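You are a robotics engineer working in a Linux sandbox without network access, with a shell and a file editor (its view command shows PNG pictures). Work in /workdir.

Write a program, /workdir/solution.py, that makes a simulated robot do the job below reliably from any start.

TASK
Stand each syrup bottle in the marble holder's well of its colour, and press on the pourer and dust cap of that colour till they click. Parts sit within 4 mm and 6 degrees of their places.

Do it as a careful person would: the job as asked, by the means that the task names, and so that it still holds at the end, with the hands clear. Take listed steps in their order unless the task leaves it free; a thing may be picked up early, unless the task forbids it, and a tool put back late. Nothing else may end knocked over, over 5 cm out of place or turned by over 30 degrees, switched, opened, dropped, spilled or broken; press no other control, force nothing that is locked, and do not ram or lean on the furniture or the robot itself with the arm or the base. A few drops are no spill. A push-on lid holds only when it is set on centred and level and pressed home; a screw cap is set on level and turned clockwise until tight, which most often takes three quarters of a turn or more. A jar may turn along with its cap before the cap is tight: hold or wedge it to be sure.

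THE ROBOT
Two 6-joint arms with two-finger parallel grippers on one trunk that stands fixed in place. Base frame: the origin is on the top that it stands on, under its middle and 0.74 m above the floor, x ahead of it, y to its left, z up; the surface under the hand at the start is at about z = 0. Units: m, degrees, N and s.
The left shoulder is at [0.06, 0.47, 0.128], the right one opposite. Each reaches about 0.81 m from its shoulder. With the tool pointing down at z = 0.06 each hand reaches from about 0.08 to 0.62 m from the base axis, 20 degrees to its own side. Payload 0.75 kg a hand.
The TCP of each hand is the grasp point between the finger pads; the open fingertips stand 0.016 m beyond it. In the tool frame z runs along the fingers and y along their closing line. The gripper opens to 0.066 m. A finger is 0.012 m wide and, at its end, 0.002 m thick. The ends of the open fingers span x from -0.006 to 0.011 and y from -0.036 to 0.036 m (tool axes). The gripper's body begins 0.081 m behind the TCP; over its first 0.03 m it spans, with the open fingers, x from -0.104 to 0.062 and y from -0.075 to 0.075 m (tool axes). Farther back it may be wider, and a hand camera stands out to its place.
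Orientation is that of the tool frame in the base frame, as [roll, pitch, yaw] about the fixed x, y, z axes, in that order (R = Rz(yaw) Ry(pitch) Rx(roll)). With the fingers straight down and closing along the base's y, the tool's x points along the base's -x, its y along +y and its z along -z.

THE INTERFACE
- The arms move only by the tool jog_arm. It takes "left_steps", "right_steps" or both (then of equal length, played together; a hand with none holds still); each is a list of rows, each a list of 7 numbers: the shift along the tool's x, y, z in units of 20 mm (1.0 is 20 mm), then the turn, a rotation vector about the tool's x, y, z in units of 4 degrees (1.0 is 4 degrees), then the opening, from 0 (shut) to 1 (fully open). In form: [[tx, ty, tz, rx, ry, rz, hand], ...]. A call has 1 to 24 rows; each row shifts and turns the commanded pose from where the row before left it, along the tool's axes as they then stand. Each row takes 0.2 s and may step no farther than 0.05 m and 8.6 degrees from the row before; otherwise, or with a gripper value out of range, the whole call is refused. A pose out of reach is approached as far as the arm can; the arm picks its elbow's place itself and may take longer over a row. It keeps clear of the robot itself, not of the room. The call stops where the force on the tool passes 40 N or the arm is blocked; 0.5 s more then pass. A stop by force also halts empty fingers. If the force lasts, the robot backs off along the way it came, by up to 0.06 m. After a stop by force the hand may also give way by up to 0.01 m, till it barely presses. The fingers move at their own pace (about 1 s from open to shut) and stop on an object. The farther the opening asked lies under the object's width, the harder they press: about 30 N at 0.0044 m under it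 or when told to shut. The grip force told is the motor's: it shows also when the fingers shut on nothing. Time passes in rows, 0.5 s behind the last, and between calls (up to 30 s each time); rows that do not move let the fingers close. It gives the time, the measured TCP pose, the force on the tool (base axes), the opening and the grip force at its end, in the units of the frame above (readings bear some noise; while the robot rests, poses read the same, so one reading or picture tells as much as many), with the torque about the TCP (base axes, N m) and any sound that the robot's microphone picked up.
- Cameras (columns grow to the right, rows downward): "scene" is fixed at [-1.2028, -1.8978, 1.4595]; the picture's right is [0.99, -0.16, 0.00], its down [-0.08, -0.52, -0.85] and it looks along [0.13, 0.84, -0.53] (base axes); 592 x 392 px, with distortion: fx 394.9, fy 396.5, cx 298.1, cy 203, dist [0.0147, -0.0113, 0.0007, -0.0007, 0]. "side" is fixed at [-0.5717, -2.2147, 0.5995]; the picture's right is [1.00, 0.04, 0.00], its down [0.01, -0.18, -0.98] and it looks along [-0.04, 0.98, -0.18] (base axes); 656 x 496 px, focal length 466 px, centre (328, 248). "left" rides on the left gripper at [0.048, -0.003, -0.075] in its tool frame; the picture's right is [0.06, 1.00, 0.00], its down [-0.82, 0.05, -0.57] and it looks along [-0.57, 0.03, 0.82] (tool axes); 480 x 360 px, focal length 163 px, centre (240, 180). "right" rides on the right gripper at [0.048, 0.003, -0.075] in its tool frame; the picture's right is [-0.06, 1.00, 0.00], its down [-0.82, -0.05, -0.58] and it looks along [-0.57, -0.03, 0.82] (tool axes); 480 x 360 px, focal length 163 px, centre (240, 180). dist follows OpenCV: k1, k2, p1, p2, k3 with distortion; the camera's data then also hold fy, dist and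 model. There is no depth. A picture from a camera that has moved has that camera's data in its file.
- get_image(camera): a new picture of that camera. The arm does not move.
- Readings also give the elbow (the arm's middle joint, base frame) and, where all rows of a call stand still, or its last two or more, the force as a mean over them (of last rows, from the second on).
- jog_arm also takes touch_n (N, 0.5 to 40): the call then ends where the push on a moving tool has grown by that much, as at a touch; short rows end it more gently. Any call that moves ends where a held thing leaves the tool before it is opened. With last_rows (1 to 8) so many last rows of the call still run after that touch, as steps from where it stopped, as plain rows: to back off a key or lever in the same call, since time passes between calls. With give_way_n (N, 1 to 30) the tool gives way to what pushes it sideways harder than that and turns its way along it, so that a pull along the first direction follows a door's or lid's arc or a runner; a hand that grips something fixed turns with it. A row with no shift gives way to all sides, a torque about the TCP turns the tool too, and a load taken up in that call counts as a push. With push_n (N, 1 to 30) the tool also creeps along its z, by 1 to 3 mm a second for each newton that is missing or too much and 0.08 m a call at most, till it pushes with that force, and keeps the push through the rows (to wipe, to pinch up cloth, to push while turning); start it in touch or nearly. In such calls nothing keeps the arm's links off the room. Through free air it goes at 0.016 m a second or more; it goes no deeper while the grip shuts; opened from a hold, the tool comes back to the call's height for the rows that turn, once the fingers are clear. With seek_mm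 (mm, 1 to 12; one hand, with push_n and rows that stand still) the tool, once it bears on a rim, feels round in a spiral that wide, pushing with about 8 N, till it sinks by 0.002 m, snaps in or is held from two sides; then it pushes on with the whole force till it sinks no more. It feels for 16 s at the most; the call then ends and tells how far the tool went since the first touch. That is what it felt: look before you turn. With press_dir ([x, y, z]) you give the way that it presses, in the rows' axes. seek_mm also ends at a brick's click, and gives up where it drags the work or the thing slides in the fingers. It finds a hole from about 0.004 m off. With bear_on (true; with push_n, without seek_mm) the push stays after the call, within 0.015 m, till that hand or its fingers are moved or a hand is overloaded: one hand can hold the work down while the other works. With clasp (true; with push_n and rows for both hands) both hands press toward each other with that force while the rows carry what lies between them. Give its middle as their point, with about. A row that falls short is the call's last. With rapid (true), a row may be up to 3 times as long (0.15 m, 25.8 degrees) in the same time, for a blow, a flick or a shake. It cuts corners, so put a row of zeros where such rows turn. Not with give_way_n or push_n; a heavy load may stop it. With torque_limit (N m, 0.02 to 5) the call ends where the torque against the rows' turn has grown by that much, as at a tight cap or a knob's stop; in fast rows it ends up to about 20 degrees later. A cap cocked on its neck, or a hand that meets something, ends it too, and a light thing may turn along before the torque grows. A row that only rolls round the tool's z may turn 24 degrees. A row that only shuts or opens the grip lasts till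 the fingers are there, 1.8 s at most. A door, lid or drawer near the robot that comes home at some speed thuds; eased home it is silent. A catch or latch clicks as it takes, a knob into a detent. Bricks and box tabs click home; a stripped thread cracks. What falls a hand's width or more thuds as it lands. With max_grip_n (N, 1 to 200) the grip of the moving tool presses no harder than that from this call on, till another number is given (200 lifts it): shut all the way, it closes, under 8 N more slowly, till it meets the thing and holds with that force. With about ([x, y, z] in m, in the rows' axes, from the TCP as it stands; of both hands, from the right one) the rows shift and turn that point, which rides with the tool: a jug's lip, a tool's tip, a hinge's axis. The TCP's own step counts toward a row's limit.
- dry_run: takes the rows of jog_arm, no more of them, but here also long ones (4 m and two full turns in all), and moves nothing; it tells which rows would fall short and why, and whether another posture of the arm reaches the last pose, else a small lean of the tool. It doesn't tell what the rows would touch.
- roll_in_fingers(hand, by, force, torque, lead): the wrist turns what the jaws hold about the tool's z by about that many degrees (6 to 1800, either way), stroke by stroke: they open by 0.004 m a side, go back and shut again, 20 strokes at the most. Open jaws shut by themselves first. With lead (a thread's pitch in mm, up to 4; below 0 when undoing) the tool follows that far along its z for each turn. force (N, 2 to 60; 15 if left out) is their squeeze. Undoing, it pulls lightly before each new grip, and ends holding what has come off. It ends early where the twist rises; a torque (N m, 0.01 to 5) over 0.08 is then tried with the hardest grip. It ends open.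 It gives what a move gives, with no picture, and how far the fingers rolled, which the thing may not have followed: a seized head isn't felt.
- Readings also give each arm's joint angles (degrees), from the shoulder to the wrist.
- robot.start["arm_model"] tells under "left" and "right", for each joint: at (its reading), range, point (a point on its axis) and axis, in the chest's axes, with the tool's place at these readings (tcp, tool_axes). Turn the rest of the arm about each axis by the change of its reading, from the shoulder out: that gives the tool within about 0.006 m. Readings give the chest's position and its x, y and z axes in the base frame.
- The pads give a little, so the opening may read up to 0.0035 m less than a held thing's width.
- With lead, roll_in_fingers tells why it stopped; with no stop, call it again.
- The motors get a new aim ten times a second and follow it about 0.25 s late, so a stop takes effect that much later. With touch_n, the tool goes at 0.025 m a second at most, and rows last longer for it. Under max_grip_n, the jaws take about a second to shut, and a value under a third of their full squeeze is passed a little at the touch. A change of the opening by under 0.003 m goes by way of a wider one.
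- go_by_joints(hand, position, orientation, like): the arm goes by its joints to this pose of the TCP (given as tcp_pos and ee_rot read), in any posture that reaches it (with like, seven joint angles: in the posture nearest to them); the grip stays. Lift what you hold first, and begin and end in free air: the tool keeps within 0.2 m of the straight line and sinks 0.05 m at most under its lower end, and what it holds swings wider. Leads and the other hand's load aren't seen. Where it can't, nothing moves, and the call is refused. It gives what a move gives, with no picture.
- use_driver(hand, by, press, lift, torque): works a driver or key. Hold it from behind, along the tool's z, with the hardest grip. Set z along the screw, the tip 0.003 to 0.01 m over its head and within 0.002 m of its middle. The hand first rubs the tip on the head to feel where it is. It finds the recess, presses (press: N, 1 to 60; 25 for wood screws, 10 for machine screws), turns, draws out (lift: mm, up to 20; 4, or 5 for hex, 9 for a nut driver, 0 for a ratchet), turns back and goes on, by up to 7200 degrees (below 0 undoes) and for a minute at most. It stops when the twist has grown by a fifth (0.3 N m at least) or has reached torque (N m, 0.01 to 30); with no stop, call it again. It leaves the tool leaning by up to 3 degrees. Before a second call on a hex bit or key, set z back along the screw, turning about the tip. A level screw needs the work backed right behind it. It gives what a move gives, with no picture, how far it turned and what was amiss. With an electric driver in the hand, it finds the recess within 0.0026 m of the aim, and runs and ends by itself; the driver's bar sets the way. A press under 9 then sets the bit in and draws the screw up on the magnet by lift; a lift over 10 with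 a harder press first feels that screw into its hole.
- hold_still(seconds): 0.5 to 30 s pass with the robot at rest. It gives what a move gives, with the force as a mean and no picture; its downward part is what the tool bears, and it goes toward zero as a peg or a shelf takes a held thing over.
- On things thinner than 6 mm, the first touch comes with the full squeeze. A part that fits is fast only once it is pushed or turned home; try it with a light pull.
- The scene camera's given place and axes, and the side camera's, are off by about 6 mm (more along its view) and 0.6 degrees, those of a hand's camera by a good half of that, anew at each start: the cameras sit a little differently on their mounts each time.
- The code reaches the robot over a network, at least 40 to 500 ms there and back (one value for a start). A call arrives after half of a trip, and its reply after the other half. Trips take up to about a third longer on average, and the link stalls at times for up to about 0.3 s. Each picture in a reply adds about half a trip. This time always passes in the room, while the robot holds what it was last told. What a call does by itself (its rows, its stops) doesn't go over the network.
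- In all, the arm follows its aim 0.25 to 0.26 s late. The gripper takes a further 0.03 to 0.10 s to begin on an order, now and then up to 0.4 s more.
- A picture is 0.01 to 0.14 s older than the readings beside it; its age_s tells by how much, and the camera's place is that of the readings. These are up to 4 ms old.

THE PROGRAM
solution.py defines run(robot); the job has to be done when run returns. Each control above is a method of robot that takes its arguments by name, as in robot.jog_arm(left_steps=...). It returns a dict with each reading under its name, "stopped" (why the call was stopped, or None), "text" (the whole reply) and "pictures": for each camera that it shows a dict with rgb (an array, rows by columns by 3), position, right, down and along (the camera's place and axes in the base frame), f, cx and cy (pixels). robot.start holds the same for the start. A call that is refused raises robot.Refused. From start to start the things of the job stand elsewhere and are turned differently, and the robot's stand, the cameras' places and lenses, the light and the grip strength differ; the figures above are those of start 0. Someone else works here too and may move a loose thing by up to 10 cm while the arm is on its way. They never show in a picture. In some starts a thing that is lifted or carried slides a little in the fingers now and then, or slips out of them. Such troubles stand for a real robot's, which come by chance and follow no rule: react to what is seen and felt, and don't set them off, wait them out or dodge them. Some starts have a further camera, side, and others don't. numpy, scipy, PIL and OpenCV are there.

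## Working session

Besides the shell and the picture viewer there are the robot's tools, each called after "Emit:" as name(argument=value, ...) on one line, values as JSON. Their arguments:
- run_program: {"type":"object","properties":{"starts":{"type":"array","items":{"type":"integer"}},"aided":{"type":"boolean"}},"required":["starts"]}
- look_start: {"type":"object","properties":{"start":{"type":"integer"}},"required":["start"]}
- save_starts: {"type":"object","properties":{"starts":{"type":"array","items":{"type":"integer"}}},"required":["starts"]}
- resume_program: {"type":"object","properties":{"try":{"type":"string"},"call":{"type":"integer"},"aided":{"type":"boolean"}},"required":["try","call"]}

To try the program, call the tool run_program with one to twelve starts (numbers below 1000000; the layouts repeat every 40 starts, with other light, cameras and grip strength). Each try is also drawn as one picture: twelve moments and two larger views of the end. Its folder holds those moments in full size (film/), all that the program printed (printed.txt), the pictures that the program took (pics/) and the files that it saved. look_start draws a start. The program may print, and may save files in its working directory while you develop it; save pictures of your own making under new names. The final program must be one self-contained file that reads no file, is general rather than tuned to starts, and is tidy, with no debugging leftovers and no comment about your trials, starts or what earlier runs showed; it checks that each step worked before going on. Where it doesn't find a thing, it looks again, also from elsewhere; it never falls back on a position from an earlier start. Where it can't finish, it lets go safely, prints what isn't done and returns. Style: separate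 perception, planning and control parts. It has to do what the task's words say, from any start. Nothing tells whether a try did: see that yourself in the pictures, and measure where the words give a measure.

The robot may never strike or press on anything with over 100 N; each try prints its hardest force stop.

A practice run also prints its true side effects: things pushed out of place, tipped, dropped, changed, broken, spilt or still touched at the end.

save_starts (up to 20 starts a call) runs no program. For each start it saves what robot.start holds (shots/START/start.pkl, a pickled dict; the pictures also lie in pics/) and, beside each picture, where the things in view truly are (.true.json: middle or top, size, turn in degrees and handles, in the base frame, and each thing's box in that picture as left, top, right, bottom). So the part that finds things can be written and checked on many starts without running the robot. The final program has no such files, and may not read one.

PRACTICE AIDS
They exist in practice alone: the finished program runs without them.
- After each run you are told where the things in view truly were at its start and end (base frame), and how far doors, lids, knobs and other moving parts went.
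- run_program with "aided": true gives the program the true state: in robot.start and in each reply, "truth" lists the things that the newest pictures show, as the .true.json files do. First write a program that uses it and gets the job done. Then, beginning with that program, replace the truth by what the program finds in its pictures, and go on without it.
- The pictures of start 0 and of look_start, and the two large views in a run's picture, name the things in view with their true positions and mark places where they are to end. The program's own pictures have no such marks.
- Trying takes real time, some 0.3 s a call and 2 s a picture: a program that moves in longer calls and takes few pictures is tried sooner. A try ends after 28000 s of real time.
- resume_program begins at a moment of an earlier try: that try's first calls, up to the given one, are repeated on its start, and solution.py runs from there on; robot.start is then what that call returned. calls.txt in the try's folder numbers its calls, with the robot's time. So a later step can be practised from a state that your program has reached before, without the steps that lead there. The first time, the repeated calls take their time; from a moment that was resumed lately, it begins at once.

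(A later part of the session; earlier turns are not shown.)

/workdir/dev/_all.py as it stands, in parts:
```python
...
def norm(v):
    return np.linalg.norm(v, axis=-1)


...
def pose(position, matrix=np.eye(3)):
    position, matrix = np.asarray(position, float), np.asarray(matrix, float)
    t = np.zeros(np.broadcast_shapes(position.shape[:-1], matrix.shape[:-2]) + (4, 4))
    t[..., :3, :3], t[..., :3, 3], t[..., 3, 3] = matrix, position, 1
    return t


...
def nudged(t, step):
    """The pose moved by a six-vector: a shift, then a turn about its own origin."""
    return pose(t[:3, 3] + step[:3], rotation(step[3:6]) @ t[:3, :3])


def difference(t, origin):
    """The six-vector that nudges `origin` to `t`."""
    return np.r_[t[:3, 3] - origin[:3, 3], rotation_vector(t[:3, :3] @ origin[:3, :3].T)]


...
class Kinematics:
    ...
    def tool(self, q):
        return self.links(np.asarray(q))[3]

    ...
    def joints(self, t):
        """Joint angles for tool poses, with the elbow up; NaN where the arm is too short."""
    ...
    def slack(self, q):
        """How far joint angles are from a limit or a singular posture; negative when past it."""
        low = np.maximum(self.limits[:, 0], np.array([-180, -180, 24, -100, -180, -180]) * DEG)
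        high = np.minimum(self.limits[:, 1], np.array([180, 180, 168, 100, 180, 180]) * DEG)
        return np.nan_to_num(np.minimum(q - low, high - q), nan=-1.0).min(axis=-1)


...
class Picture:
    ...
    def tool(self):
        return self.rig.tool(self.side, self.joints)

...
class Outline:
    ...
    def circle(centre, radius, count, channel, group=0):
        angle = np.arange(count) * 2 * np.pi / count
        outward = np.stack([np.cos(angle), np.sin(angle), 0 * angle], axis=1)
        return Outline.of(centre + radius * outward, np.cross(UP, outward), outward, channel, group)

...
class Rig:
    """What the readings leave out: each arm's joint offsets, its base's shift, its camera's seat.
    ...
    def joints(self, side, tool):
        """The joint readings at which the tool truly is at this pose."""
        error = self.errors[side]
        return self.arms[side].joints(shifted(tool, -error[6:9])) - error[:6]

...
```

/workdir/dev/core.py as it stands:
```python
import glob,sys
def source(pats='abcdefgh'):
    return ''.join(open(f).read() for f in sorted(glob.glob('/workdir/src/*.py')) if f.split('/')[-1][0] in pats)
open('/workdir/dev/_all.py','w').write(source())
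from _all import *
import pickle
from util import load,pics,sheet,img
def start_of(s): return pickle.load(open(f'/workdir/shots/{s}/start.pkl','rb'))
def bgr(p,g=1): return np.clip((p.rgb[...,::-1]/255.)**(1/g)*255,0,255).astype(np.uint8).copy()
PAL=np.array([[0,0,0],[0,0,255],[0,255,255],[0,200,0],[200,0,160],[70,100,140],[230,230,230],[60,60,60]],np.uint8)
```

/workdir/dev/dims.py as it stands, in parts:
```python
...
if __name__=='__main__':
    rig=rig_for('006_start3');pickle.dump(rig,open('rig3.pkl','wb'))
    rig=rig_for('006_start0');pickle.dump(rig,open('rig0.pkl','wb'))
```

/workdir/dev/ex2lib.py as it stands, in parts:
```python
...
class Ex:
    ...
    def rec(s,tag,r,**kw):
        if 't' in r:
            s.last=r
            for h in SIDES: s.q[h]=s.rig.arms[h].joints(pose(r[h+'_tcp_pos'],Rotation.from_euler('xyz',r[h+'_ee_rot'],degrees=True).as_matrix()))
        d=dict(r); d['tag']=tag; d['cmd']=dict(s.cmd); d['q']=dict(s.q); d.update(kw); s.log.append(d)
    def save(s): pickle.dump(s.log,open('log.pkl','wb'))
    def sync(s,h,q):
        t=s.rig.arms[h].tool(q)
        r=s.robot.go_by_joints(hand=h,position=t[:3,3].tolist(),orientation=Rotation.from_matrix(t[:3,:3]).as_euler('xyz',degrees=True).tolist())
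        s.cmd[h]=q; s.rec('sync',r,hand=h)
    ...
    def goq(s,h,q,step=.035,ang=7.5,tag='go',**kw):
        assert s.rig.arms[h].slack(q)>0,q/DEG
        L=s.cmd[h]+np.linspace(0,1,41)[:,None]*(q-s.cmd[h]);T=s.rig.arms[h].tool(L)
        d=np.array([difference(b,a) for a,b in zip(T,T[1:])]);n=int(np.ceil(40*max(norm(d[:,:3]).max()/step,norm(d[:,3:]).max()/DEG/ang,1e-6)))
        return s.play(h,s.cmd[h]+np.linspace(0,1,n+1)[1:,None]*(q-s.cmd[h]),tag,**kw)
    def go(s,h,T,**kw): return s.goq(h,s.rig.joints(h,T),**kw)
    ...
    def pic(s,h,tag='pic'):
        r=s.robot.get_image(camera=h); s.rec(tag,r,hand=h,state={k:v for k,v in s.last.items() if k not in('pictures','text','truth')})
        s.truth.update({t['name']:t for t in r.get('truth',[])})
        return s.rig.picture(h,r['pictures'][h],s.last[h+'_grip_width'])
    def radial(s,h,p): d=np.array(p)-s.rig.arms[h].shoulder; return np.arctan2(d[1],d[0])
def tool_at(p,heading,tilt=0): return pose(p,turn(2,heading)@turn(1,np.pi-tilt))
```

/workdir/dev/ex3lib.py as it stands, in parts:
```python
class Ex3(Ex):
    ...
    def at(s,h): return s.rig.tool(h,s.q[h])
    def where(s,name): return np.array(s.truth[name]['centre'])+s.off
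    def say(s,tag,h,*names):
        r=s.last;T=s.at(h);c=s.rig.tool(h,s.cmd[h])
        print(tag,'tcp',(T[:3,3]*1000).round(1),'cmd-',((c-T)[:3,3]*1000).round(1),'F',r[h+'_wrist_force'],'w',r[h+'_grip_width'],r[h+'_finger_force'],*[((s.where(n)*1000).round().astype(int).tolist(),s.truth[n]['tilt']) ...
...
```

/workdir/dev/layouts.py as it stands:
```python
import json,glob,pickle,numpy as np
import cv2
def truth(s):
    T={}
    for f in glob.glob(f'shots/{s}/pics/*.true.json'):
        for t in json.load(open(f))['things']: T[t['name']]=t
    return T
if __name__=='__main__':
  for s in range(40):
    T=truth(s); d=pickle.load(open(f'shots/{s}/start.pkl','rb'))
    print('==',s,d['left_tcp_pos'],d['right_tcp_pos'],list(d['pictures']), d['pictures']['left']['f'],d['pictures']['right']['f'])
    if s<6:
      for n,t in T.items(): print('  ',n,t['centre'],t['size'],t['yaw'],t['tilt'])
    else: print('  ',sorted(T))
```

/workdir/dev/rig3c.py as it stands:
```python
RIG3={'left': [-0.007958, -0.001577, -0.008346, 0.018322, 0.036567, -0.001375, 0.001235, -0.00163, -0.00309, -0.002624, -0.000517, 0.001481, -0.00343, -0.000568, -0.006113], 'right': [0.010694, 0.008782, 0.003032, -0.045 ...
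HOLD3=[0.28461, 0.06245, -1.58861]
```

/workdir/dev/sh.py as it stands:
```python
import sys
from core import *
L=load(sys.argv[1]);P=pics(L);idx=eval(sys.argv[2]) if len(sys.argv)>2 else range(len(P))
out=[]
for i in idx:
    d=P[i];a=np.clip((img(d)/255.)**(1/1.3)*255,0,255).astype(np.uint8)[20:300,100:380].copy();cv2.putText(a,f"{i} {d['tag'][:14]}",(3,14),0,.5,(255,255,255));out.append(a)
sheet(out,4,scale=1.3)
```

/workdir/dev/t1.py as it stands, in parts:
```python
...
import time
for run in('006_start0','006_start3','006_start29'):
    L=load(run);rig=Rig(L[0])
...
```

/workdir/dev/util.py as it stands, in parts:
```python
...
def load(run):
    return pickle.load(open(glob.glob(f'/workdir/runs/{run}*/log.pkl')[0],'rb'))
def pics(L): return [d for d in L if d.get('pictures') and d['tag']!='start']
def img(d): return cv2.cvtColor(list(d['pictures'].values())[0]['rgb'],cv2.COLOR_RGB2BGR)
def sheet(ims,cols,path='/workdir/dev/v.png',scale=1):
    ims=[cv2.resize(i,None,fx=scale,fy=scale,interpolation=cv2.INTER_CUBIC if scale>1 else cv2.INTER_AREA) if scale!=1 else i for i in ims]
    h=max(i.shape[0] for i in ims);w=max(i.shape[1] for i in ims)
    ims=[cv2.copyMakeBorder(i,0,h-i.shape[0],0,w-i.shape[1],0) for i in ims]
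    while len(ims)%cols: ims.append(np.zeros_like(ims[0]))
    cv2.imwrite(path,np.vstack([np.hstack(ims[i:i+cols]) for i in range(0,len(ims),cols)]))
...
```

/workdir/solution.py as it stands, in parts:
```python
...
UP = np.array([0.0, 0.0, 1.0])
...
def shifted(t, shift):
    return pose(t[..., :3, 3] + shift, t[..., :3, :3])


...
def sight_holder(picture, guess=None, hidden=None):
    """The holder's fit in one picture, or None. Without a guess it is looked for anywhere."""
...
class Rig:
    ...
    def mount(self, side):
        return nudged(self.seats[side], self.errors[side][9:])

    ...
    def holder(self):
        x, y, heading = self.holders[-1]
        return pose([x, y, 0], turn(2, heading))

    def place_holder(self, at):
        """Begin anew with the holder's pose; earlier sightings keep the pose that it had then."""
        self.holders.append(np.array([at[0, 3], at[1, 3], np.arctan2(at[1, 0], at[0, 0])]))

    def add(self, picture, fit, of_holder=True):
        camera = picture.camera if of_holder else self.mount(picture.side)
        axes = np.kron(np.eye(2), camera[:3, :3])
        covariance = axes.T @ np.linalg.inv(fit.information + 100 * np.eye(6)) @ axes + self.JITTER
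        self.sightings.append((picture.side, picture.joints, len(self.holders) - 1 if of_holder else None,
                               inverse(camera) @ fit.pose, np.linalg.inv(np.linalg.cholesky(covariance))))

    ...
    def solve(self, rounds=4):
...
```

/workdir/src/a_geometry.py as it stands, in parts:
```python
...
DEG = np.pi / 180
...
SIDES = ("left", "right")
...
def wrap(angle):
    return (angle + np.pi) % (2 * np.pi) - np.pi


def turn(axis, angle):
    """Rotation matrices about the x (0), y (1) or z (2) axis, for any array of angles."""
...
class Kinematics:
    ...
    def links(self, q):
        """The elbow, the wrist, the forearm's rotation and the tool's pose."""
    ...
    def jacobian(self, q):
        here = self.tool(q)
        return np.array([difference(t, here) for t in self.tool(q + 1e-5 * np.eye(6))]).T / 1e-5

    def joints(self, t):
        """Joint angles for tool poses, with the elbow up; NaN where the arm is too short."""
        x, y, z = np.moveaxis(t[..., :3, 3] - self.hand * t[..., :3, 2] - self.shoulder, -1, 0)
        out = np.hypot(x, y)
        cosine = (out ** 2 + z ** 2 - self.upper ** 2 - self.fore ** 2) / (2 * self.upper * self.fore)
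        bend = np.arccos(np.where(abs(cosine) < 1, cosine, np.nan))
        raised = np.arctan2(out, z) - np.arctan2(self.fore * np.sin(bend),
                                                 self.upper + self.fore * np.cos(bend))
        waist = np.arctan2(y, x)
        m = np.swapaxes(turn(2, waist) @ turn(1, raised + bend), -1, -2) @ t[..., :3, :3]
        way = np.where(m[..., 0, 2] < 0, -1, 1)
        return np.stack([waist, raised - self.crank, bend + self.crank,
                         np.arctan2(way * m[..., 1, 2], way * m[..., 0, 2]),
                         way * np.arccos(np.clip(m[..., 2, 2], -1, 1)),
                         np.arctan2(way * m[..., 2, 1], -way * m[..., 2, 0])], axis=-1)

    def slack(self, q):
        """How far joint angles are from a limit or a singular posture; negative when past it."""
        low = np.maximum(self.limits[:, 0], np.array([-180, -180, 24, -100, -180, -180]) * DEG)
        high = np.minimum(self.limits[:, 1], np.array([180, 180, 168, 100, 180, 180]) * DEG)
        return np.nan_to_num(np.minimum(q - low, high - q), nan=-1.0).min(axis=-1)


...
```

```bash
cd /workdir; head -12 runs/010_start3/printed.txt; cd dev; python sh.py 010 "[1,2,5,7,9,10,13,15]"
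```

```text
  settled 1 [-0.2 -0.2  0.1]
at tcp [ 129.6 -208.4   32.2] cmd- [-1.   0.6  0.7] F [1.3, 0.4, 2.6] w 0.066 0.1 ([129, -206, 31], 0) 
shut tcp [ 128.6 -208.1   32.1] cmd- [0.1 0.3 0.9] F [0.8, 1.3, 3.1] w 0.0253 33.0 ([132, -207, 31], 0) 
up tcp [ 127.2 -212.4  180.6] cmd- [ 0.7  4.2 11.5] F [1.2, -0.2, -3.9] w 0.0253 33.0 ([129, -210, 179], 2) 
held [-1.70125315 -0.61055513  3.04762286]
  settled 2 [ 0.4  0.2 -4.7]
settled tcp [296.2  97.  174.8] cmd- [ 2.3 -1.7 23.7] F [3.7, 9.6, 1.4] w 0.0253 33.2 ([297, 100, 174], 1) ([298, 99, 77], 0) 
0 tcp [296.4  96.8 172.7] cmd- [ 1.8 -1.6 22.5] F [3.8, 9.1, 0.8] w 0.0253 32.7 ([297, 99, 172], 0) ([298, 99, 77], 0) 
-0.006 tcp [296.1  96.6 166.5] cmd- [ 2.1 -1.2 22.7] F [4.1, 8.6, 2.1] w 0.0253 32.6 ([298, 99, 166], 0) ([298, 99, 77], 0) 
-0.012 tcp [296.4  96.5 163.3] cmd- [ 1.9 -0.9 20. ] F [2.9, 7.6, 1.7] w 0.0253 33.0 ([298, 99, 163], 0) ([298, 99, 77], 0) 
-0.018 tcp [296.5  96.8 160.4] cmd- [ 1.9 -1.  16.8] F [1.0, 6.3, 2.0] w 0.0253 33.7 ([298, 99, 160], 0) ([298, 99, 77], 0) 
-0.024 tcp [296.7  96.9 155.7] cmd- [ 1.8 -0.8 15.5] F [3.5, 7.2, 4.0] w 0.0253 33.0 ([298, 99, 155], 1) ([298, 100, 77], 0) 
```

View /workdir/dev/v.png

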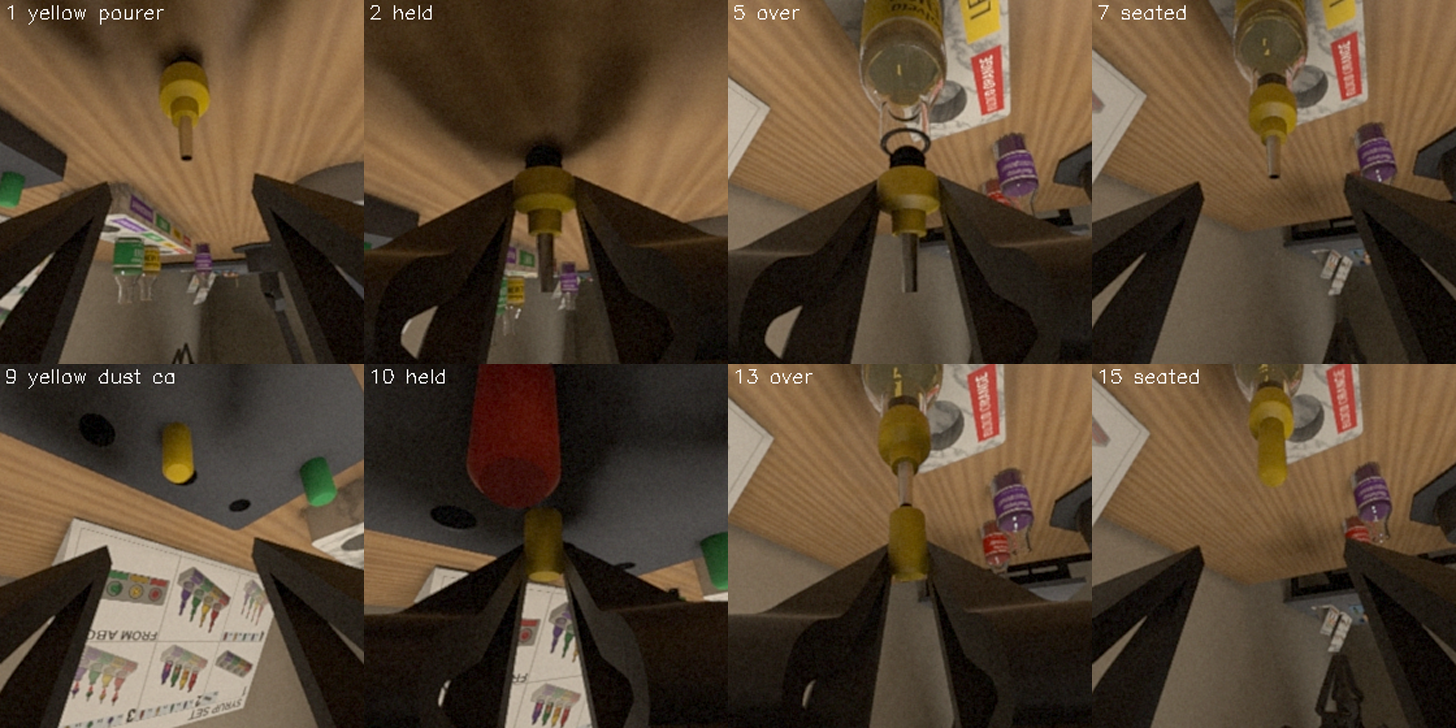

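```bash
cd /workdir/dev; python - <<'E'
from core import *
L=load('010')
print([(i,d['tag'],d['heard']) for i,d in enumerate(L) if 'heard' in d], L[5].keys())
print([t for t in L[-1]['truth'] if 'yellow' in t['name']])
P=pics(L)
ims=[cv2.resize(np.clip((img(P[i])/255.)**(1/1.5)*255,0,255).astype(np.uint8)[30:200,190:290],None,fx=4,fy=4,interpolation=cv2.INTER_CUBIC) for i in(7,14,15)]
sheet(ims,3)
E
tail -8 ../runs/010_start3/calls.txt
```

```text
[(25, 'bline', 'snap')] dict_keys(['stopped', 'text', 't', 'left_tcp_pos', 'left_ee_rot', 'left_wrist_force', 'left_moment', 'left_grip_width', 'left_finger_force', 'left_joint angles', 'left_elbow', 'right_tcp_pos', 'right_ee_rot', 'right_wrist_force', 'right_moment', 'right_grip_width', 'right_finger_force', 'right_joint angles', 'right_elbow', "right joints allow a turn about the tool's z of", 'chest position', 'chest axes', 'truth', 'pictures', 'tag', 'cmd', 'q', 'hand', 'path'])
[{'name': 'yellow pourer', 'centre': [0.302, 0.1, 0.154], 'size': [0.027, 0.027, 0.062], 'yaw': -138.0, 'tilt': 0, 'foot_top_z': [0.123, 0.185]}, {'name': 'yellow dust cap', 'centre': [0.302, 0.1, 0.178], 'size': [0.016, 0.016, 0.027], 'yaw': 39.0, 'tilt': 0, 'foot_top_z': [0.165, 0.192]}]
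117 171.8 s jog_arm
118 172.1 s get_image
119 173.5 s jog_arm
120 174.9 s jog_arm
121 176.5 s jog_arm
122 177.8 s jog_arm
123 178.1 s get_image
124 181.2 s jog_arm
```

View /workdir/dev/v.png

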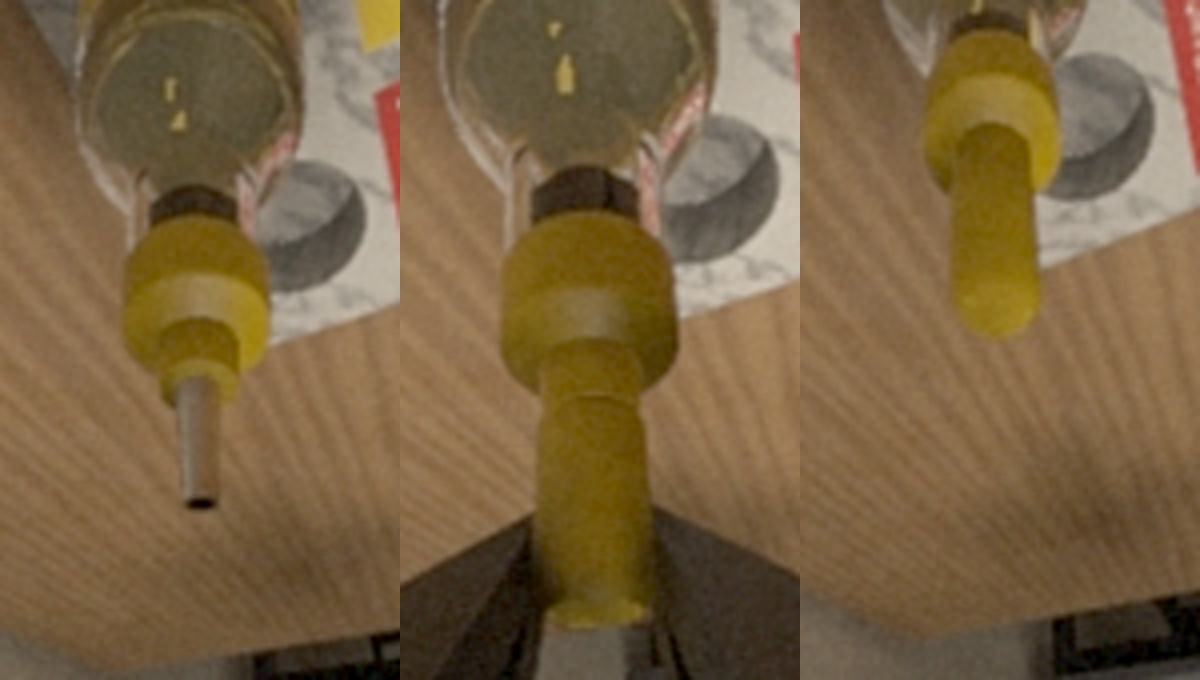

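View /workdir/start0/pics/000_left.png

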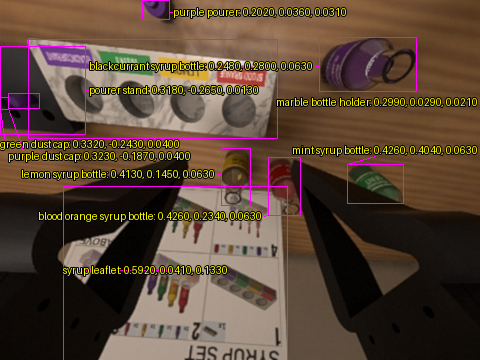

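```bash
cd /workdir; cat > dev/e6.py <<'E'
def run(robot):
    x=Ex3(robot);h='right';x.grip[h]=0;x.bias=np.zeros(6)
    N=('yellow dust cap','lemon syrup bottle')
    try:
        d=x.at(h)[:3,:3].T@-UP
        for i in range(8):
            r=robot.jog_arm(right_steps=[[*(d*.003/.02),0,0,0,0]]*2);x.rec('push',r);x.say(i,h,*N);print(r['stopped'] or '',end='')
            if r.get('heard') or r['stopped']:break
        x.pic(h)
    finally: x.save()
E
cat src/a_*.py src/b_*.py dev/ex2lib.py dev/rig3c.py dev/ex3lib.py dev/e6.py > solution.py
```

```text
(no output)
```

Emit:
resume_program(try="010_start3", call=117, aided=true)

```text
start 3: the program ran to its end; ended at 174 s after 2 calls; force stops 0; side effects: sy yellow cap is still touched; picture: runs/011_start3/film.png
truly, at the start (base frame, m): marble bottle holder middle [0.289, 0.063, 0.021], turned -91.0 degrees; blood orange syrup bottle middle [0.273, 0.464, 0.063], turned -33.0 degrees; lemon syrup bottle middle [0.132, 0.156, 0.063], turned 116.0 degrees; mint syrup bottle middle [0.487, 0.33, 0.063], turned 144.0 degrees; blackcurrant syrup bottle middle [0.24, 0.333, 0.063], turned -9.0 degrees; red pourer middle [0.361, -0.483, 0.031], turned -69.0 degrees; red dust cap middle [0.289, -0.301, 0.04], turned 90.0 degrees; yellow pourer middle [0.133, -0.205, 0.031], turned -130.0 degrees; yellow dust cap middle [0.327, -0.264, 0.04], turned 22.0 degrees; green pourer middle [0.411, 0.026, 0.031], turned 173.0 degrees; green dust cap middle [0.294, -0.177, 0.04], turned 120.0 degrees; purple pourer middle [0.499, -0.383, 0.031], turned 107.0 degrees; purple dust cap middle [0.289, -0.359, 0.04], turned 90.0 degrees; pourer stand middle [0.319, -0.272, 0.013], turned -90.0 degrees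; syrup leaflet middle [0.578, -0.085, 0.133], turned -92.0 degrees
truly, at the end (base frame, m): marble bottle holder middle [0.289, 0.063, 0.021], turned -91.0 degrees; blood orange syrup bottle middle [0.273, 0.464, 0.063], turned -33.0 degrees; lemon syrup bottle middle [0.302, 0.1, 0.077], turned 128.0 degrees; mint syrup bottle middle [0.299, 0.024, 0.077], turned 99.0 degrees; blackcurrant syrup bottle middle [0.24, 0.333, 0.063], turned -9.0 degrees; red pourer middle [0.361, -0.483, 0.031], turned -69.0 degrees; yellow pourer middle [0.302, 0.1, 0.154], turned -139.0 degrees; yellow dust cap middle [0.302, 0.1, 0.177], turned 42.0 degrees; green pourer middle [0.411, 0.026, 0.031], turned 173.0 degrees; green dust cap middle [0.294, -0.177, 0.04], turned 120.0 degrees; purple pourer middle [0.499, -0.383, 0.031], turned 107.0 degrees; syrup leaflet middle [0.578, -0.085, 0.133], turned -92.0 degrees; pourer stand middle [0.319, -0.272, 0.013], turned -90.0 degrees
0 tcp [299.  101.3 190.1] cmd- [-0.2  0.2  0.6] F [2.0, 3.7, 11.1] w 0.0136 33.2 ([298, 99, 177], 2) ([298, 99, 77], 0) {'heard': 'snap'}
```

```bash
cd /workdir; python - <<'E'
s=open('src/a_geometry.py').read()
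old=s[s.index("        way = np.where(m[..., 0, 2] < 0"):s.index("    def slack")]
new='''        return np.stack([waist, raised - self.crank, bend + self.crank,
                         np.arctan2(m[..., 1, 2], m[..., 0, 2]), np.arccos(np.clip(m[..., 2, 2], -1, 1)),
                         np.arctan2(m[..., 2, 1], -m[..., 2, 0])], axis=-1)

'''
open('dev/both_branches.txt','w').write(old)
s=s.replace(old,new)
s=s.replace("np.array([-180, -180, 24, -100, -180, -180])","np.array([-180, -180, 24, -160, 14, -180])").replace("np.array([180, 180, 168, 100, 180, 180])","np.array([180, 180, 168, 160, 180, 180])")
open('src/a_geometry.py','w').write(s)
E
cd dev; cat > kp.py <<'E'
from core import *
rig=Rig(start_of(3))
def grav(K,q):
    # torques of unit downward forces at elbow, wrist, tcp, and tool -x offset
    def pts(q):
        e,w,f,t=K.links(q);return np.array([e[2],w[2],t[2,3],t[2,0]*.1])
    return np.array([(pts(q+d)-pts(q))/1e-5 for d in np.eye(6)*1e-5])
for run in('007','008','010'):
  L=load(run)
  for h in SIDES:
    K=rig.arms[h];E=[];W=[];G=[]
    for d in L:
        if d.get('hand')!=h or 't' not in d or d['tag'] in('sync',) or not 'path' in d:continue
        q=d['q'][h];c=d['cmd'][h]
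        if abs(q[3])>1.5 or abs(c[3])>1.5 or q[4]<.1:continue
        J=K.jacobian(q);W.append(J.T@np.r_[d[h+'_wrist_force'],d[h+'_moment']]);E.append(wrap(c-q));G.append(grav(K,q))
    if len(E)<15:continue
    E,W,G=map(np.array,(E,W,G));print(run,h,len(E))
    for j in range(6):
        A=np.c_[E[:,j],G[:,j,1:] if j==1 else G[:,j,1:] if j==2 else G[:,j,2:3]*(j==4),np.ones(len(E))]
        s=np.linalg.lstsq(A,W[:,j],rcond=1e-4)[0];print('  ',j,s,'res',np.std(A@s-W[:,j]).round(3),'of',np.std(W[:,j]).round(3),'lag sd',np.std(E[:,j]/DEG).round(2))
E
python kp.py
cat > lay.py <<'E'
from core import *
import os;os.chdir('/workdir')
from layouts import truth
im=np.full((900,1500,3),255,np.uint8)
px=lambda p:(int(750-p[1]*1000),int(780-p[0]*1000))
for s in range(40):
    for n,t in truth(s).items():
        c=t['centre']
        if 'holder' in n or 'stand' in n or 'leaf' in n:
            R=turn(2,t['yaw']*DEG);P=[px(c+R@(np.array(t['size'])*[a,b,0]/2)) for a,b in((1,1),(1,-1),(-1,-1),(-1,1))]
            cv2.polylines(im,[np.array(P)],True,(200,200,120) if 'holder' in n else (170,170,170) if 'stand' in n else (170,200,255),1)
for s in range(40):
    for n,t in truth(s).items():
        c=t['centre']
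        if 'syrup bottle' in n:cv2.circle(im,px(c),6,(0,0,255),-1)
        elif n.endswith('pourer'):cv2.circle(im,px(c),5,(255,0,0),-1 if t['tilt']<20 else 2)
        elif n.endswith('cap'):cv2.circle(im,px(c),3,(0,150,0),-1 if c[2]>.035 else 1)
for p in((.06,.47),(.06,-.47),(0,0)):cv2.circle(im,px(p),60,(0,0,0),2)
cv2.imwrite('dev/v.png',cv2.resize(im,None,fx=.75,fy=.75,interpolation=cv2.INTER_AREA))
print([15-len(truth(s)) for s in range(40)])
print(sorted({tuple(t['size']) for s in range(40) for n,t in truth(s).items()}))
E
python lay.py
```

```text
007 right 106
   0 [-13.92  -0.     0.03] res 0.191 of 0.201 lag sd 0.25
   1 [ -1.94 -14.21   8.92 -94.93   7.48] res 0.679 of 0.694 lag sd 0.51
   2 [-127.7    31.36    0.31   76.7    -0.02] res 0.685 of 1.484 lag sd 0.63
   3 [ 2.13  0.   -0.01] res 0.128 of 0.128 lag sd 0.2
   4 [57.05 -0.77 -0.3 ] res 0.745 of 0.802 lag sd 0.3
   5 [-3.63  0.    0.01] res 0.039 of 0.047 lag sd 0.41
008 left 37
   0 [-18.17   0.     0.09] res 0.255 of 0.261 lag sd 0.17
   1 [ -87.46  -40.24   41.53 -311.61   30.46] res 1.099 of 1.41 lag sd 0.56
   2 [-127.78    2.49    5.43  -38.79    5.06] res 0.761 of 1.331 lag sd 0.5
   3 [-2.39  0.    0.06] res 0.106 of 0.106 lag sd 0.18
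   4 [53.43 -2.91 -0.11] res 0.442 of 0.503 lag sd 0.28
   5 [-3.06  0.   -0.  ] res 0.04 of 0.041 lag sd 0.21
010 right 40
   0 [-15.61   0.     0.06] res 0.302 of 0.306 lag sd 0.18
   1 [-11.8  -79.01  79.57 774.77 -52.75] res 0.802 of 1.448 lag sd 0.75
   2 [-107.47  -36.92   50.2   457.55  -28.45] res 0.76 of 1.853 lag sd 0.66
   3 [-2.23  0.    0.05] res 0.095 of 0.096 lag sd 0.32
   4 [50.46 -1.11 -0.71] res 1.119 of 1.161 lag sd 0.35
   5 [-0.25  0.   -0.01] res 0.032 of 0.032 lag sd 0.33
[0, 0, 3, 0, 2, 0, 5, 0, 0, 1, 0, 1, 0, 1, 4, 2, 0, 0, 0, 5, 0, 0, 0, 0, 0, 3, 0, 2, 5, 0, 0, 0, 0, 1, 0, 1, 0, 1, 0, 1]
[(0.016, 0.016, 0.027), (0.027, 0.027, 0.062), (0.048, 0.048, 0.125), (0.235, 0.12, 0.026), (0.32, 0.1, 0.042), (0.42, 0.193, 0.265)]
```

View /workdir/dev/v.png

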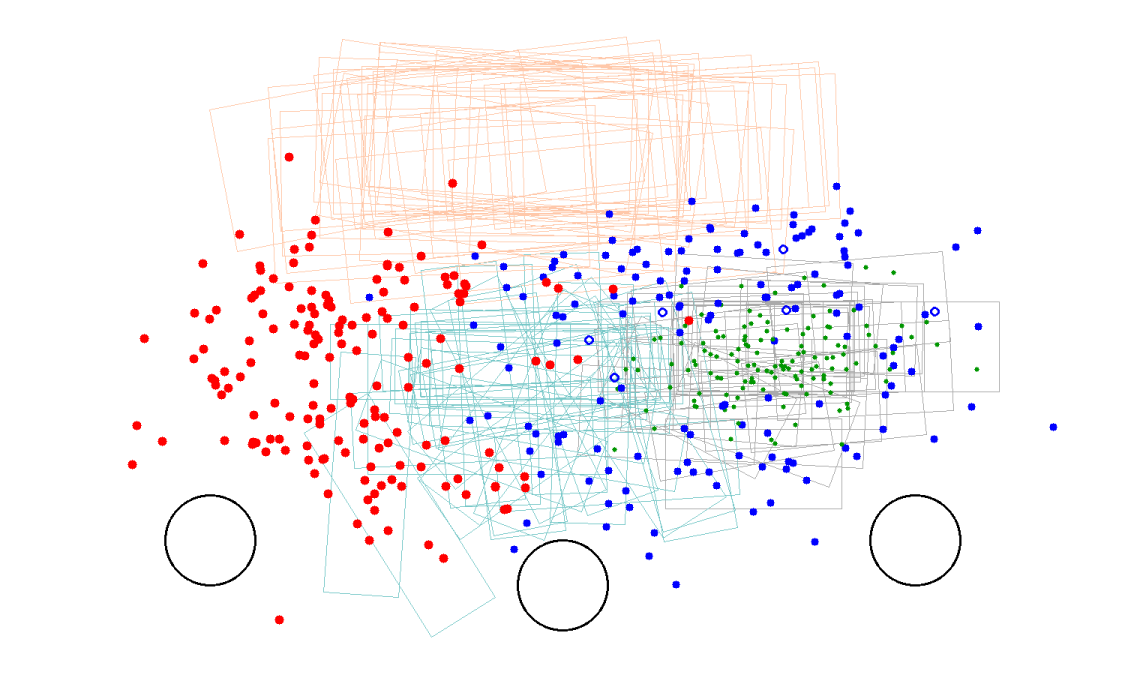

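```bash
cd /workdir/dev; cat > kp.py <<'E'
from core import *
rig=Rig(start_of(3))
def grav(K,q):
    def pts(q):
        e,w,f,t=K.links(q);return np.array([e[2],w[2],t[2,3]-w[2],t[2,0]*.1])
    return np.array([(pts(q+d)-pts(q))/1e-5 for d in np.eye(6)*1e-5])
# stiffness from blocked presses
for run,h in(('008','left'),('010','right')):
    L=[d for d in load(run) if d.get('hand')==h and 'path' in d];K=rig.arms[h]
    for a,b in zip(L,L[1:]):
        if a['tag']==b['tag']=='bline' and norm(K.tool(a['q'][h])[:3,3]-K.tool(b['q'][h])[:3,3])<.0008:
            w=lambda d:K.jacobian(d['q'][h]).T@np.r_[d[h+'_wrist_force'],d[h+'_moment']]
            e=lambda d:d['cmd'][h]-d['q'][h]
            print(run,(w(b)-w(a))[[1,2,4]],((e(b)-e(a))/DEG)[[1,2,4]],(-(w(b)-w(a))/(e(b)-e(a)))[[1,2,4]].round())
def rows(run):
    L=load(run);R=Rig(L[0]) if L[0]['t']==0 else rig;out={h:[] for h in SIDES};prev={}
    for d in L:
        h=d.get('hand')
        if h is None or 't' not in d or 'cmd' not in d:continue
        K=R.arms[h];q=K.joints(pose(d[h+'_tcp_pos'],Rotation.from_euler('xyz',d[h+'_ee_rot'],degrees=True).as_matrix()))
        if 'path' in d: c=d['path'][-1];b=d['path'][max(-4,-len(d['path']))]
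        elif isinstance(d['cmd'][h],(tuple,list)) and d['tag']=='go':
            c=K.joints(pose(*d['cmd'][h]));p=prev.get(h);prev[h]=pose(*d['cmd'][h])
            if p is None:continue
            b=K.joints(nudged(p,.8*difference(prev[h],p)))
        else:continue
        if d[h+'_finger_force']>5 or K.slack(q)<0 or K.slack(c)<0 or d['tag'] in('d1','d2'):continue
        out[h].append((wrap(q-c)/DEG,wrap(c-b)/DEG,grav(K,q)))
    return out
D={(run,h):v for run in('006_start0','006_start3','006_start29','007','008','010') for h,v in rows(run).items() if len(v)>4}
for j,cols in((0,[]),(1,[0,1,2,3]),(2,[1,2,3]),(3,[2,3]),(4,[2,3]),(5,[3])):
    A=[];y=[];key=[]
    for k,v in D.items():
        for lag,dq,G in v:
            if abs(dq[j])>(.9 if j<3 else .6):A.append(np.r_[G[j,cols],np.sign(dq[j])]);y.append(lag[j]);key.append(k)
    A,y=np.array(A),np.array(y);s=np.linalg.lstsq(A,y,rcond=None)[0];r=y-A@s
    print(j,len(y),s,'res',r.std().round(3),[(round(r[m].mean(),2),round((r*A[:,-1])[m].mean(),2)) for k in D if (m:=np.array([x==k for x in key])).sum()>3].__repr__().replace('np.float64',''))
E
python kp.py
```

```text
008 [-2.81 -1.21  0.46] [ 0.79  0.34 -0.33] [204. 202.  81.]
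010 [-1.06 -0.41  0.09] [ 0.42  0.2  -0.01] [144. 121. 456.]
010 [-1.21 -0.22  0.3 ] [0.46 0.08 0.17] [ 149.  159. -101.]
010 [-1.82 -0.98 -0.18] [ 0.29  0.48 -0.33] [361. 118. -31.]
0 113 [0.24] res 2.594 [((-0.2), (0.54)), ((0.02), (-0.29)), ((-4.51), (0.38)), ((-2.76), (0.14)), ((-0.1), (0.67)), ((0.48), (-0.29)), ((-0.17), (-0.48)), ((0.32), (-0.59))]
1 189 [-11.34   8.65 -14.82  15.36  -0.68] res 3.102 [((-3.15), (-0.12)), ((1.66), (0.46)), ((1.77), (-0.43)), ((-2.19), (-0.74)), ((-3.55), (-0.21)), ((1.72), (0.35)), ((0.64), (0.48)), ((1.1), (0.24)), ((0.88), (0.25)), ((0.33), (-0.4))]
2 256 [-14.25  14.73 -24.92  -0.61] res 4.067 [((2.21), (-0.14)), ((-3.2), (0.18)), ((0.58), (1.54)), ((2.73), (-1.07)), ((2.82), (-0.16)), ((-2.74), (0.09)), ((-0.5), (0.03)), ((-0.42), (-0.02)), ((-0.25), (-0.11)), ((-0.09), (-0.55))]
3 81 [ 12.33 -12.81  -0.27] res 2.501 [((3.93), (0.3)), ((0.14), (0.1)), ((0.95), (0.28)), ((1.03), (-1.08)), ((3.59), (0.3)), ((-0.64), (0.25))]
4 232 [-7.65 -6.93 -0.18] res 1.821 [((-0.65), (-0.09)), ((0.43), (0.08)), ((-3.44), (0.51)), ((-1.75), (0.13)), ((-1.08), (-0.18)), ((0.29), (-0.0)), ((0.41), (-0.29)), ((0.22), (-0.05)), ((0.32), (-0.2)), ((-0.07), (0.08))]
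5 156 [-90.76  -0.2 ] res 3.235 [((-3.27), (0.58)), ((0.3), (-0.55)), ((2.53), (0.16)), ((-3.43), (0.2)), ((-2.97), (0.55)), ((0.24), (-0.51)), ((-0.28), (-0.18)), ((0.76), (-0.24))]
```

```bash
cd /workdir; cat > dev/e7.py <<'E'
SURVEY=((5,.36,.28,0,0),(-30,.22,.28,-5,0),(40,.22,.28,-5,0),(105,.2,.28,-5,0),(70,.38,.28,0,20),(52,.47,.26,10,-25),(28,.44,.27,5,10))
def run(robot):
    x=Ex(robot);rng=np.random.default_rng(0);rig=x.rig
    def sp(h,b,r,z,t,y):
        w=-1 if h=='left' else 1;a=w*b*DEG
        return tool_at(rig.arms[h].shoulder*[1,1,0]+[r*np.cos(a),r*np.sin(a),z],a+w*y*DEG,t*DEG)
    try:
        for h in SIDES: x.sync(h,rig.joints(h,sp(h,*SURVEY[0])))
        P=[]
        for h in SIDES:
            for v in SURVEY: x.go(h,sp(h,*v));P.append(x.pic(h,'survey'))
            x.go(h,sp(h,0,.25,.3,0,0))
        for p in P:
            f=sight_holder(p)
            if f:
                if not rig.holders: rig.place_holder(f.pose)
                rig.add(p,f)
        print(len(rig.sightings),'sightings');rig.solve()
        for h in SIDES:
            C=[]
            for i in range(1500):
                R=tool_at([0,0,0],x.radial(h,rig.holder[:3,3])+rng.uniform(-70,70)*DEG,rng.uniform(-10,40)*DEG)
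                cam=R@rig.mount(h);ray=cam[:3,:3]@[rng.uniform(-.4,.4),rng.uniform(-.75,-.4),1];z=rng.uniform(.2,.27)
                T=shifted(R,rig.holder[:3,3]+[0,0,.042]-cam[:3,3]-ray*(z+cam[2,3]-.042)/-ray[2])
                q=rig.joints(h,T)
                if rig.arms[h].slack(q)>5*DEG and T[0,3]<.42 and np.hypot(*T[:2,3])>.21 and T[0,3]>.08 and np.hypot(*rig.arms[h].links(q)[1][:2])>.21:C.append(q)
            C=np.array(C);done=[p.joints for p in P if p.side==h][-3:]
            for i in range(6 if len(C) else 0):
                q=C[norm(C[:,None]-np.array(done)).min(1).argmax()];done.append(q);x.goq(h,q);x.pic(h,'cal')
            x.go(h,sp(h,0,.25,.3,0,0))
    finally: x.save()
E
cat src/a_*.py src/b_*.py dev/ex2lib.py dev/e7.py > solution.py
```

```text
(no output)
```

Emit:
run_program(starts=[7,28,6,19,4,14], aided=true)

```text
start 7: the program ran to its end; ended at 86 s after 58 calls; force stops 0; side effects: none; picture: runs/012_start7/film.png
truly, at the start (base frame, m): marble bottle holder middle [0.267, 0.052, 0.021], turned -79.0 degrees; blood orange syrup bottle middle [0.424, 0.218, 0.063], turned 33.0 degrees; lemon syrup bottle middle [0.222, 0.34, 0.063], turned -9.0 degrees; mint syrup bottle middle [0.297, 0.416, 0.063], turned -145.0 degrees; blackcurrant syrup bottle middle [0.409, 0.386, 0.063], turned 22.0 degrees; red pourer middle [0.424, 0.014, 0.031], turned 112.0 degrees; red dust cap middle [0.319, -0.318, 0.04], turned -160.0 degrees; yellow pourer middle [0.411, -0.097, 0.031], turned -102.0 degrees; yellow dust cap middle [0.32, -0.367, 0.04], turned 148.0 degrees; green pourer middle [0.153, -0.061, 0.031], turned -139.0 degrees; green dust cap middle [0.374, -0.211, 0.04], turned -128.0 degrees; purple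 pourer middle [0.448, -0.294, 0.013], turned -90.0 degrees; purple dust cap middle [0.275, -0.312, 0.04], turned 108.0 degrees; pourer stand middle [0.326, -0.278, 0.013], turned -88.0 degrees; syrup leaflet middle [0.6, 0.042, 0.133], turned -94.0 degrees
truly, at the end (base frame, m): marble bottle holder middle [0.267, 0.052, 0.021], turned -79.0 degrees; blood orange syrup bottle middle [0.424, 0.218, 0.063], turned 33.0 degrees; lemon syrup bottle middle [0.222, 0.34, 0.063], turned -9.0 degrees; mint syrup bottle middle [0.297, 0.416, 0.063], turned -145.0 degrees; blackcurrant syrup bottle middle [0.409, 0.386, 0.063], turned 22.0 degrees; red pourer middle [0.424, 0.014, 0.031], turned 112.0 degrees; red dust cap middle [0.319, -0.318, 0.04], turned -160.0 degrees; yellow pourer middle [0.411, -0.097, 0.031], turned -102.0 degrees; yellow dust cap middle [0.32, -0.367, 0.04], turned 148.0 degrees; green pourer middle [0.153, -0.061, 0.031], turned -139.0 degrees; green dust cap middle [0.374, -0.211, 0.04], turned -128.0 degrees; purple pourer middle [0.448, -0.294, 0.013], turned -90.0 degrees; purple dust cap middle [0.275, -0.312, 0.04], turned 108.0 degrees; pourer stand middle [0.326, -0.278, 0.013], turned -88.0 degrees
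6 sightings

start 28: the program ran to its end; ended at 103 s after 59 calls; force stops 0; side effects: none; picture: runs/012_start28/film.png
truly, at the start (base frame, m): marble bottle holder middle [0.093, 0.217, 0.021], turned 32.0 degrees; blood orange syrup bottle middle [0.263, 0.446, 0.063], turned -89.0 degrees; lemon syrup bottle middle [-0.046, 0.378, 0.063], turned -15.0 degrees; mint syrup bottle middle [0.329, 0.558, 0.063], turned -127.0 degrees; blackcurrant syrup bottle middle [0.355, 0.471, 0.063], turned -143.0 degrees; red pourer middle [0.242, -0.342, 0.031], turned -144.0 degrees; yellow pourer middle [0.444, -0.093, 0.031], turned -150.0 degrees; green pourer middle [0.327, -0.035, 0.013], turned 90.0 degrees; purple pourer middle [0.083, 0.048, 0.031], turned -171.0 degrees; syrup leaflet middle [0.51, 0.178, 0.133], turned -87.0 degrees
truly, at the end (base frame, m): marble bottle holder middle [0.093, 0.217, 0.021], turned 32.0 degrees; blood orange syrup bottle middle [0.263, 0.446, 0.063], turned -89.0 degrees; lemon syrup bottle middle [-0.046, 0.378, 0.063], turned -15.0 degrees; mint syrup bottle middle [0.329, 0.558, 0.063], turned -127.0 degrees; blackcurrant syrup bottle middle [0.355, 0.471, 0.063], turned -143.0 degrees; red pourer middle [0.242, -0.342, 0.031], turned -144.0 degrees; yellow pourer middle [0.444, -0.093, 0.031], turned -150.0 degrees; yellow dust cap middle [0.202, -0.108, 0.04], turned -106.0 degrees; green pourer middle [0.327, -0.035, 0.013], turned 90.0 degrees; purple pourer middle [0.083, 0.048, 0.031], turned -171.0 degrees; syrup leaflet middle [0.51, 0.178, 0.133], turned -87.0 degrees
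4 sightings

start 6: the program ran to its end; ended at 91 s after 58 calls; force stops 0; side effects: none; picture: runs/012_start6/film.png
truly, at the start (base frame, m): marble bottle holder middle [0.198, 0.1, 0.021], turned -90.0 degrees; blood orange syrup bottle middle [0.304, 0.206, 0.063], turned 64.0 degrees; lemon syrup bottle middle [0.192, 0.534, 0.063], turned -1.0 degrees; mint syrup bottle middle [0.222, 0.324, 0.063], turned 125.0 degrees; blackcurrant syrup bottle middle [0.254, 0.455, 0.063], turned -82.0 degrees; red pourer middle [0.326, -0.282, 0.031], turned -12.0 degrees; yellow pourer middle [0.318, 0.083, 0.031], turned 24.0 degrees; green pourer middle [0.048, 0.065, 0.031], turned 100.0 degrees; syrup leaflet middle [0.493, 0.084, 0.133], turned -84.0 degrees; pourer stand middle [0.162, -0.255, 0.013], turned -90.0 degrees
truly, at the end (base frame, m): marble bottle holder middle [0.198, 0.1, 0.021], turned -90.0 degrees; blood orange syrup bottle middle [0.304, 0.206, 0.063], turned 64.0 degrees; mint syrup bottle middle [0.222, 0.324, 0.063], turned 125.0 degrees; blackcurrant syrup bottle middle [0.254, 0.455, 0.063], turned -82.0 degrees; red pourer middle [0.326, -0.282, 0.031], turned -12.0 degrees; yellow pourer middle [0.318, 0.083, 0.031], turned 24.0 degrees; yellow dust cap middle [0.171, -0.257, 0.04], turned -144.0 degrees; green pourer middle [0.048, 0.065, 0.031], turned 100.0 degrees; green dust cap middle [0.209, -0.318, 0.04], turned 164.0 degrees; purple pourer middle [0.064, -0.051, 0.031], turned -173.0 degrees; purple dust cap middle [0.128, -0.231, 0.04], turned 8.0 degrees; pourer stand middle [0.162, -0.255, 0.013], turned -90.0 degrees
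3 sightings

start 19: the program ran to its end; ended at 103 s after 58 calls; force stops 0; side effects: none; picture: runs/012_start19/film.png
truly, at the start (base frame, m): marble bottle holder middle [0.237, 0.054, 0.021], turned 143.0 degrees; blood orange syrup bottle middle [0.304, 0.311, 0.063], turned 15.0 degrees; lemon syrup bottle middle [0.191, 0.413, 0.063], turned -26.0 degrees; mint syrup bottle middle [0.302, 0.492, 0.063], turned 88.0 degrees; blackcurrant syrup bottle middle [0.168, 0.32, 0.063], turned 115.0 degrees; red pourer middle [0.293, -0.441, 0.031], turned 98.0 degrees; yellow pourer middle [0.462, -0.168, 0.031], turned -84.0 degrees; green pourer middle [0.389, -0.369, 0.031], turned -49.0 degrees; syrup leaflet middle [0.533, 0.169, 0.133], turned -84.0 degrees; pourer stand middle [0.218, -0.236, 0.013], turned -80.0 degrees
truly, at the end (base frame, m): marble bottle holder middle [0.237, 0.054, 0.021], turned 143.0 degrees; blood orange syrup bottle middle [0.304, 0.311, 0.063], turned 15.0 degrees; lemon syrup bottle middle [0.191, 0.413, 0.063], turned -26.0 degrees; mint syrup bottle middle [0.302, 0.492, 0.063], turned 88.0 degrees; blackcurrant syrup bottle middle [0.168, 0.32, 0.063], turned 115.0 degrees; red pourer middle [0.293, -0.441, 0.031], turned 98.0 degrees; red dust cap middle [0.192, -0.295, 0.04], turned -43.0 degrees; yellow pourer middle [0.462, -0.168, 0.031], turned -84.0 degrees; yellow dust cap middle [0.174, -0.155, 0.04], turned 100.0 degrees; green pourer middle [0.389, -0.369, 0.031], turned -49.0 degrees; green dust cap middle [0.198, -0.18, 0.04], turned -79.0 degrees; purple pourer middle [0.177, -0.409, 0.031], turned 84.0 degrees; purple dust cap middle [0.189, -0.23, 0.04], turned 6.0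 degrees; pourer stand middle [0.218, -0.236, 0.013], turned -80.0 degrees; syrup leaflet middle [0.533, 0.169, 0.133], turned -84.0 degrees
5 sightings

start 4: the program ran to its end; ended at 85 s after 60 calls; force stops 0; side effects: none; picture: runs/012_start4/film.png
truly, at the start (base frame, m): marble bottle holder middle [0.147, 0.257, 0.021], turned 176.0 degrees; blood orange syrup bottle middle [0.363, 0.491, 0.063], turned 100.0 degrees; lemon syrup bottle middle [0.285, 0.451, 0.063], turned 130.0 degrees; mint syrup bottle middle [0.371, 0.335, 0.063], turned 12.0 degrees; blackcurrant syrup bottle middle [0.371, 0.198, 0.063], turned -1.0 degrees; red pourer middle [0.29, 0.072, 0.031], turned -31.0 degrees; yellow pourer middle [0.226, 0.1, 0.031], turned -44.0 degrees; yellow dust cap middle [0.262, -0.073, 0.04], turned -121.0 degrees; green pourer middle [0.36, 0.009, 0.031], turned -164.0 degrees; green dust cap middle [0.239, -0.176, 0.04], turned 4.0 degrees; purple pourer middle [0.212, 0.046, 0.031], turned 169.0 degrees; pourer stand middle [0.25, -0.181, 0.013], turned -118.0 degrees; syrup leaflet middle [0.583, 0.053, 0.133], turned -83.0 degrees
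truly, at the end (base frame, m): marble bottle holder middle [0.147, 0.257, 0.021], turned 176.0 degrees; blood orange syrup bottle middle [0.363, 0.491, 0.063], turned 100.0 degrees; lemon syrup bottle middle [0.285, 0.451, 0.063], turned 130.0 degrees; mint syrup bottle middle [0.371, 0.335, 0.063], turned 12.0 degrees; blackcurrant syrup bottle middle [0.371, 0.198, 0.063], turned -1.0 degrees; red dust cap middle [0.206, -0.24, 0.04], turned -51.0 degrees; yellow pourer middle [0.226, 0.1, 0.031], turned -44.0 degrees; yellow dust cap middle [0.262, -0.073, 0.04], turned -121.0 degrees; green pourer middle [0.36, 0.009, 0.031], turned -164.0 degrees; green dust cap middle [0.239, -0.176, 0.04], turned 4.0 degrees; purple pourer middle [0.212, 0.046, 0.031], turned 169.0 degrees; purple dust cap middle [0.164, -0.247, 0.04], turned -15.0 degrees; pourer stand middle [0.25, -0.181, 0.013], turned -118.0 degrees
2 sightings

start 14: the program ran to its end; ended at 89 s after 58 calls; force stops 0; side effects: none; picture: runs/012_start14/film.png
truly, at the start (base frame, m): marble bottle holder middle [0.225, 0.065, 0.021], turned 7.0 degrees; blood orange syrup bottle middle [0.193, 0.451, 0.063], turned -23.0 degrees; lemon syrup bottle middle [0.19, 0.233, 0.063], turned 52.0 degrees; mint syrup bottle middle [0.213, 0.568, 0.063], turned -103.0 degrees; blackcurrant syrup bottle middle [0.307, 0.351, 0.063], turned 177.0 degrees; yellow pourer middle [0.406, -0.13, 0.031], turned 37.0 degrees; yellow dust cap middle [0.181, -0.069, 0.04], turned 175.0 degrees; green pourer middle [0.384, 0.258, 0.031], turned -49.0 degrees; green dust cap middle [0.209, -0.122, 0.04], turned -95.0 degrees; syrup leaflet middle [0.539, 0.165, 0.133], turned -89.0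 degrees; pourer stand middle [0.227, -0.141, 0.013], turned -93.0 degrees
truly, at the end (base frame, m): marble bottle holder middle [0.225, 0.065, 0.021], turned 7.0 degrees; blood orange syrup bottle middle [0.193, 0.451, 0.063], turned -23.0 degrees; lemon syrup bottle middle [0.19, 0.233, 0.063], turned 52.0 degrees; mint syrup bottle middle [0.213, 0.568, 0.063], turned -103.0 degrees; blackcurrant syrup bottle middle [0.307, 0.351, 0.063], turned 177.0 degrees; red dust cap middle [0.199, -0.192, 0.04], turned -173.0 degrees; yellow pourer middle [0.406, -0.13, 0.031], turned 37.0 degrees; yellow dust cap middle [0.181, -0.069, 0.04], turned 175.0 degrees; green dust cap middle [0.209, -0.122, 0.04], turned -95.0 degrees; purple pourer middle [0.252, -0.301, 0.031], turned -53.0 degrees; purple dust cap middle [0.246, -0.191, 0.04], turned -102.0 degrees; syrup leaflet middle [0.539, 0.165, 0.133], turned -89.0 degrees; pourer stand middle [0.227, -0.141, 0.013], turned -93.0 degrees
5 sightings
```

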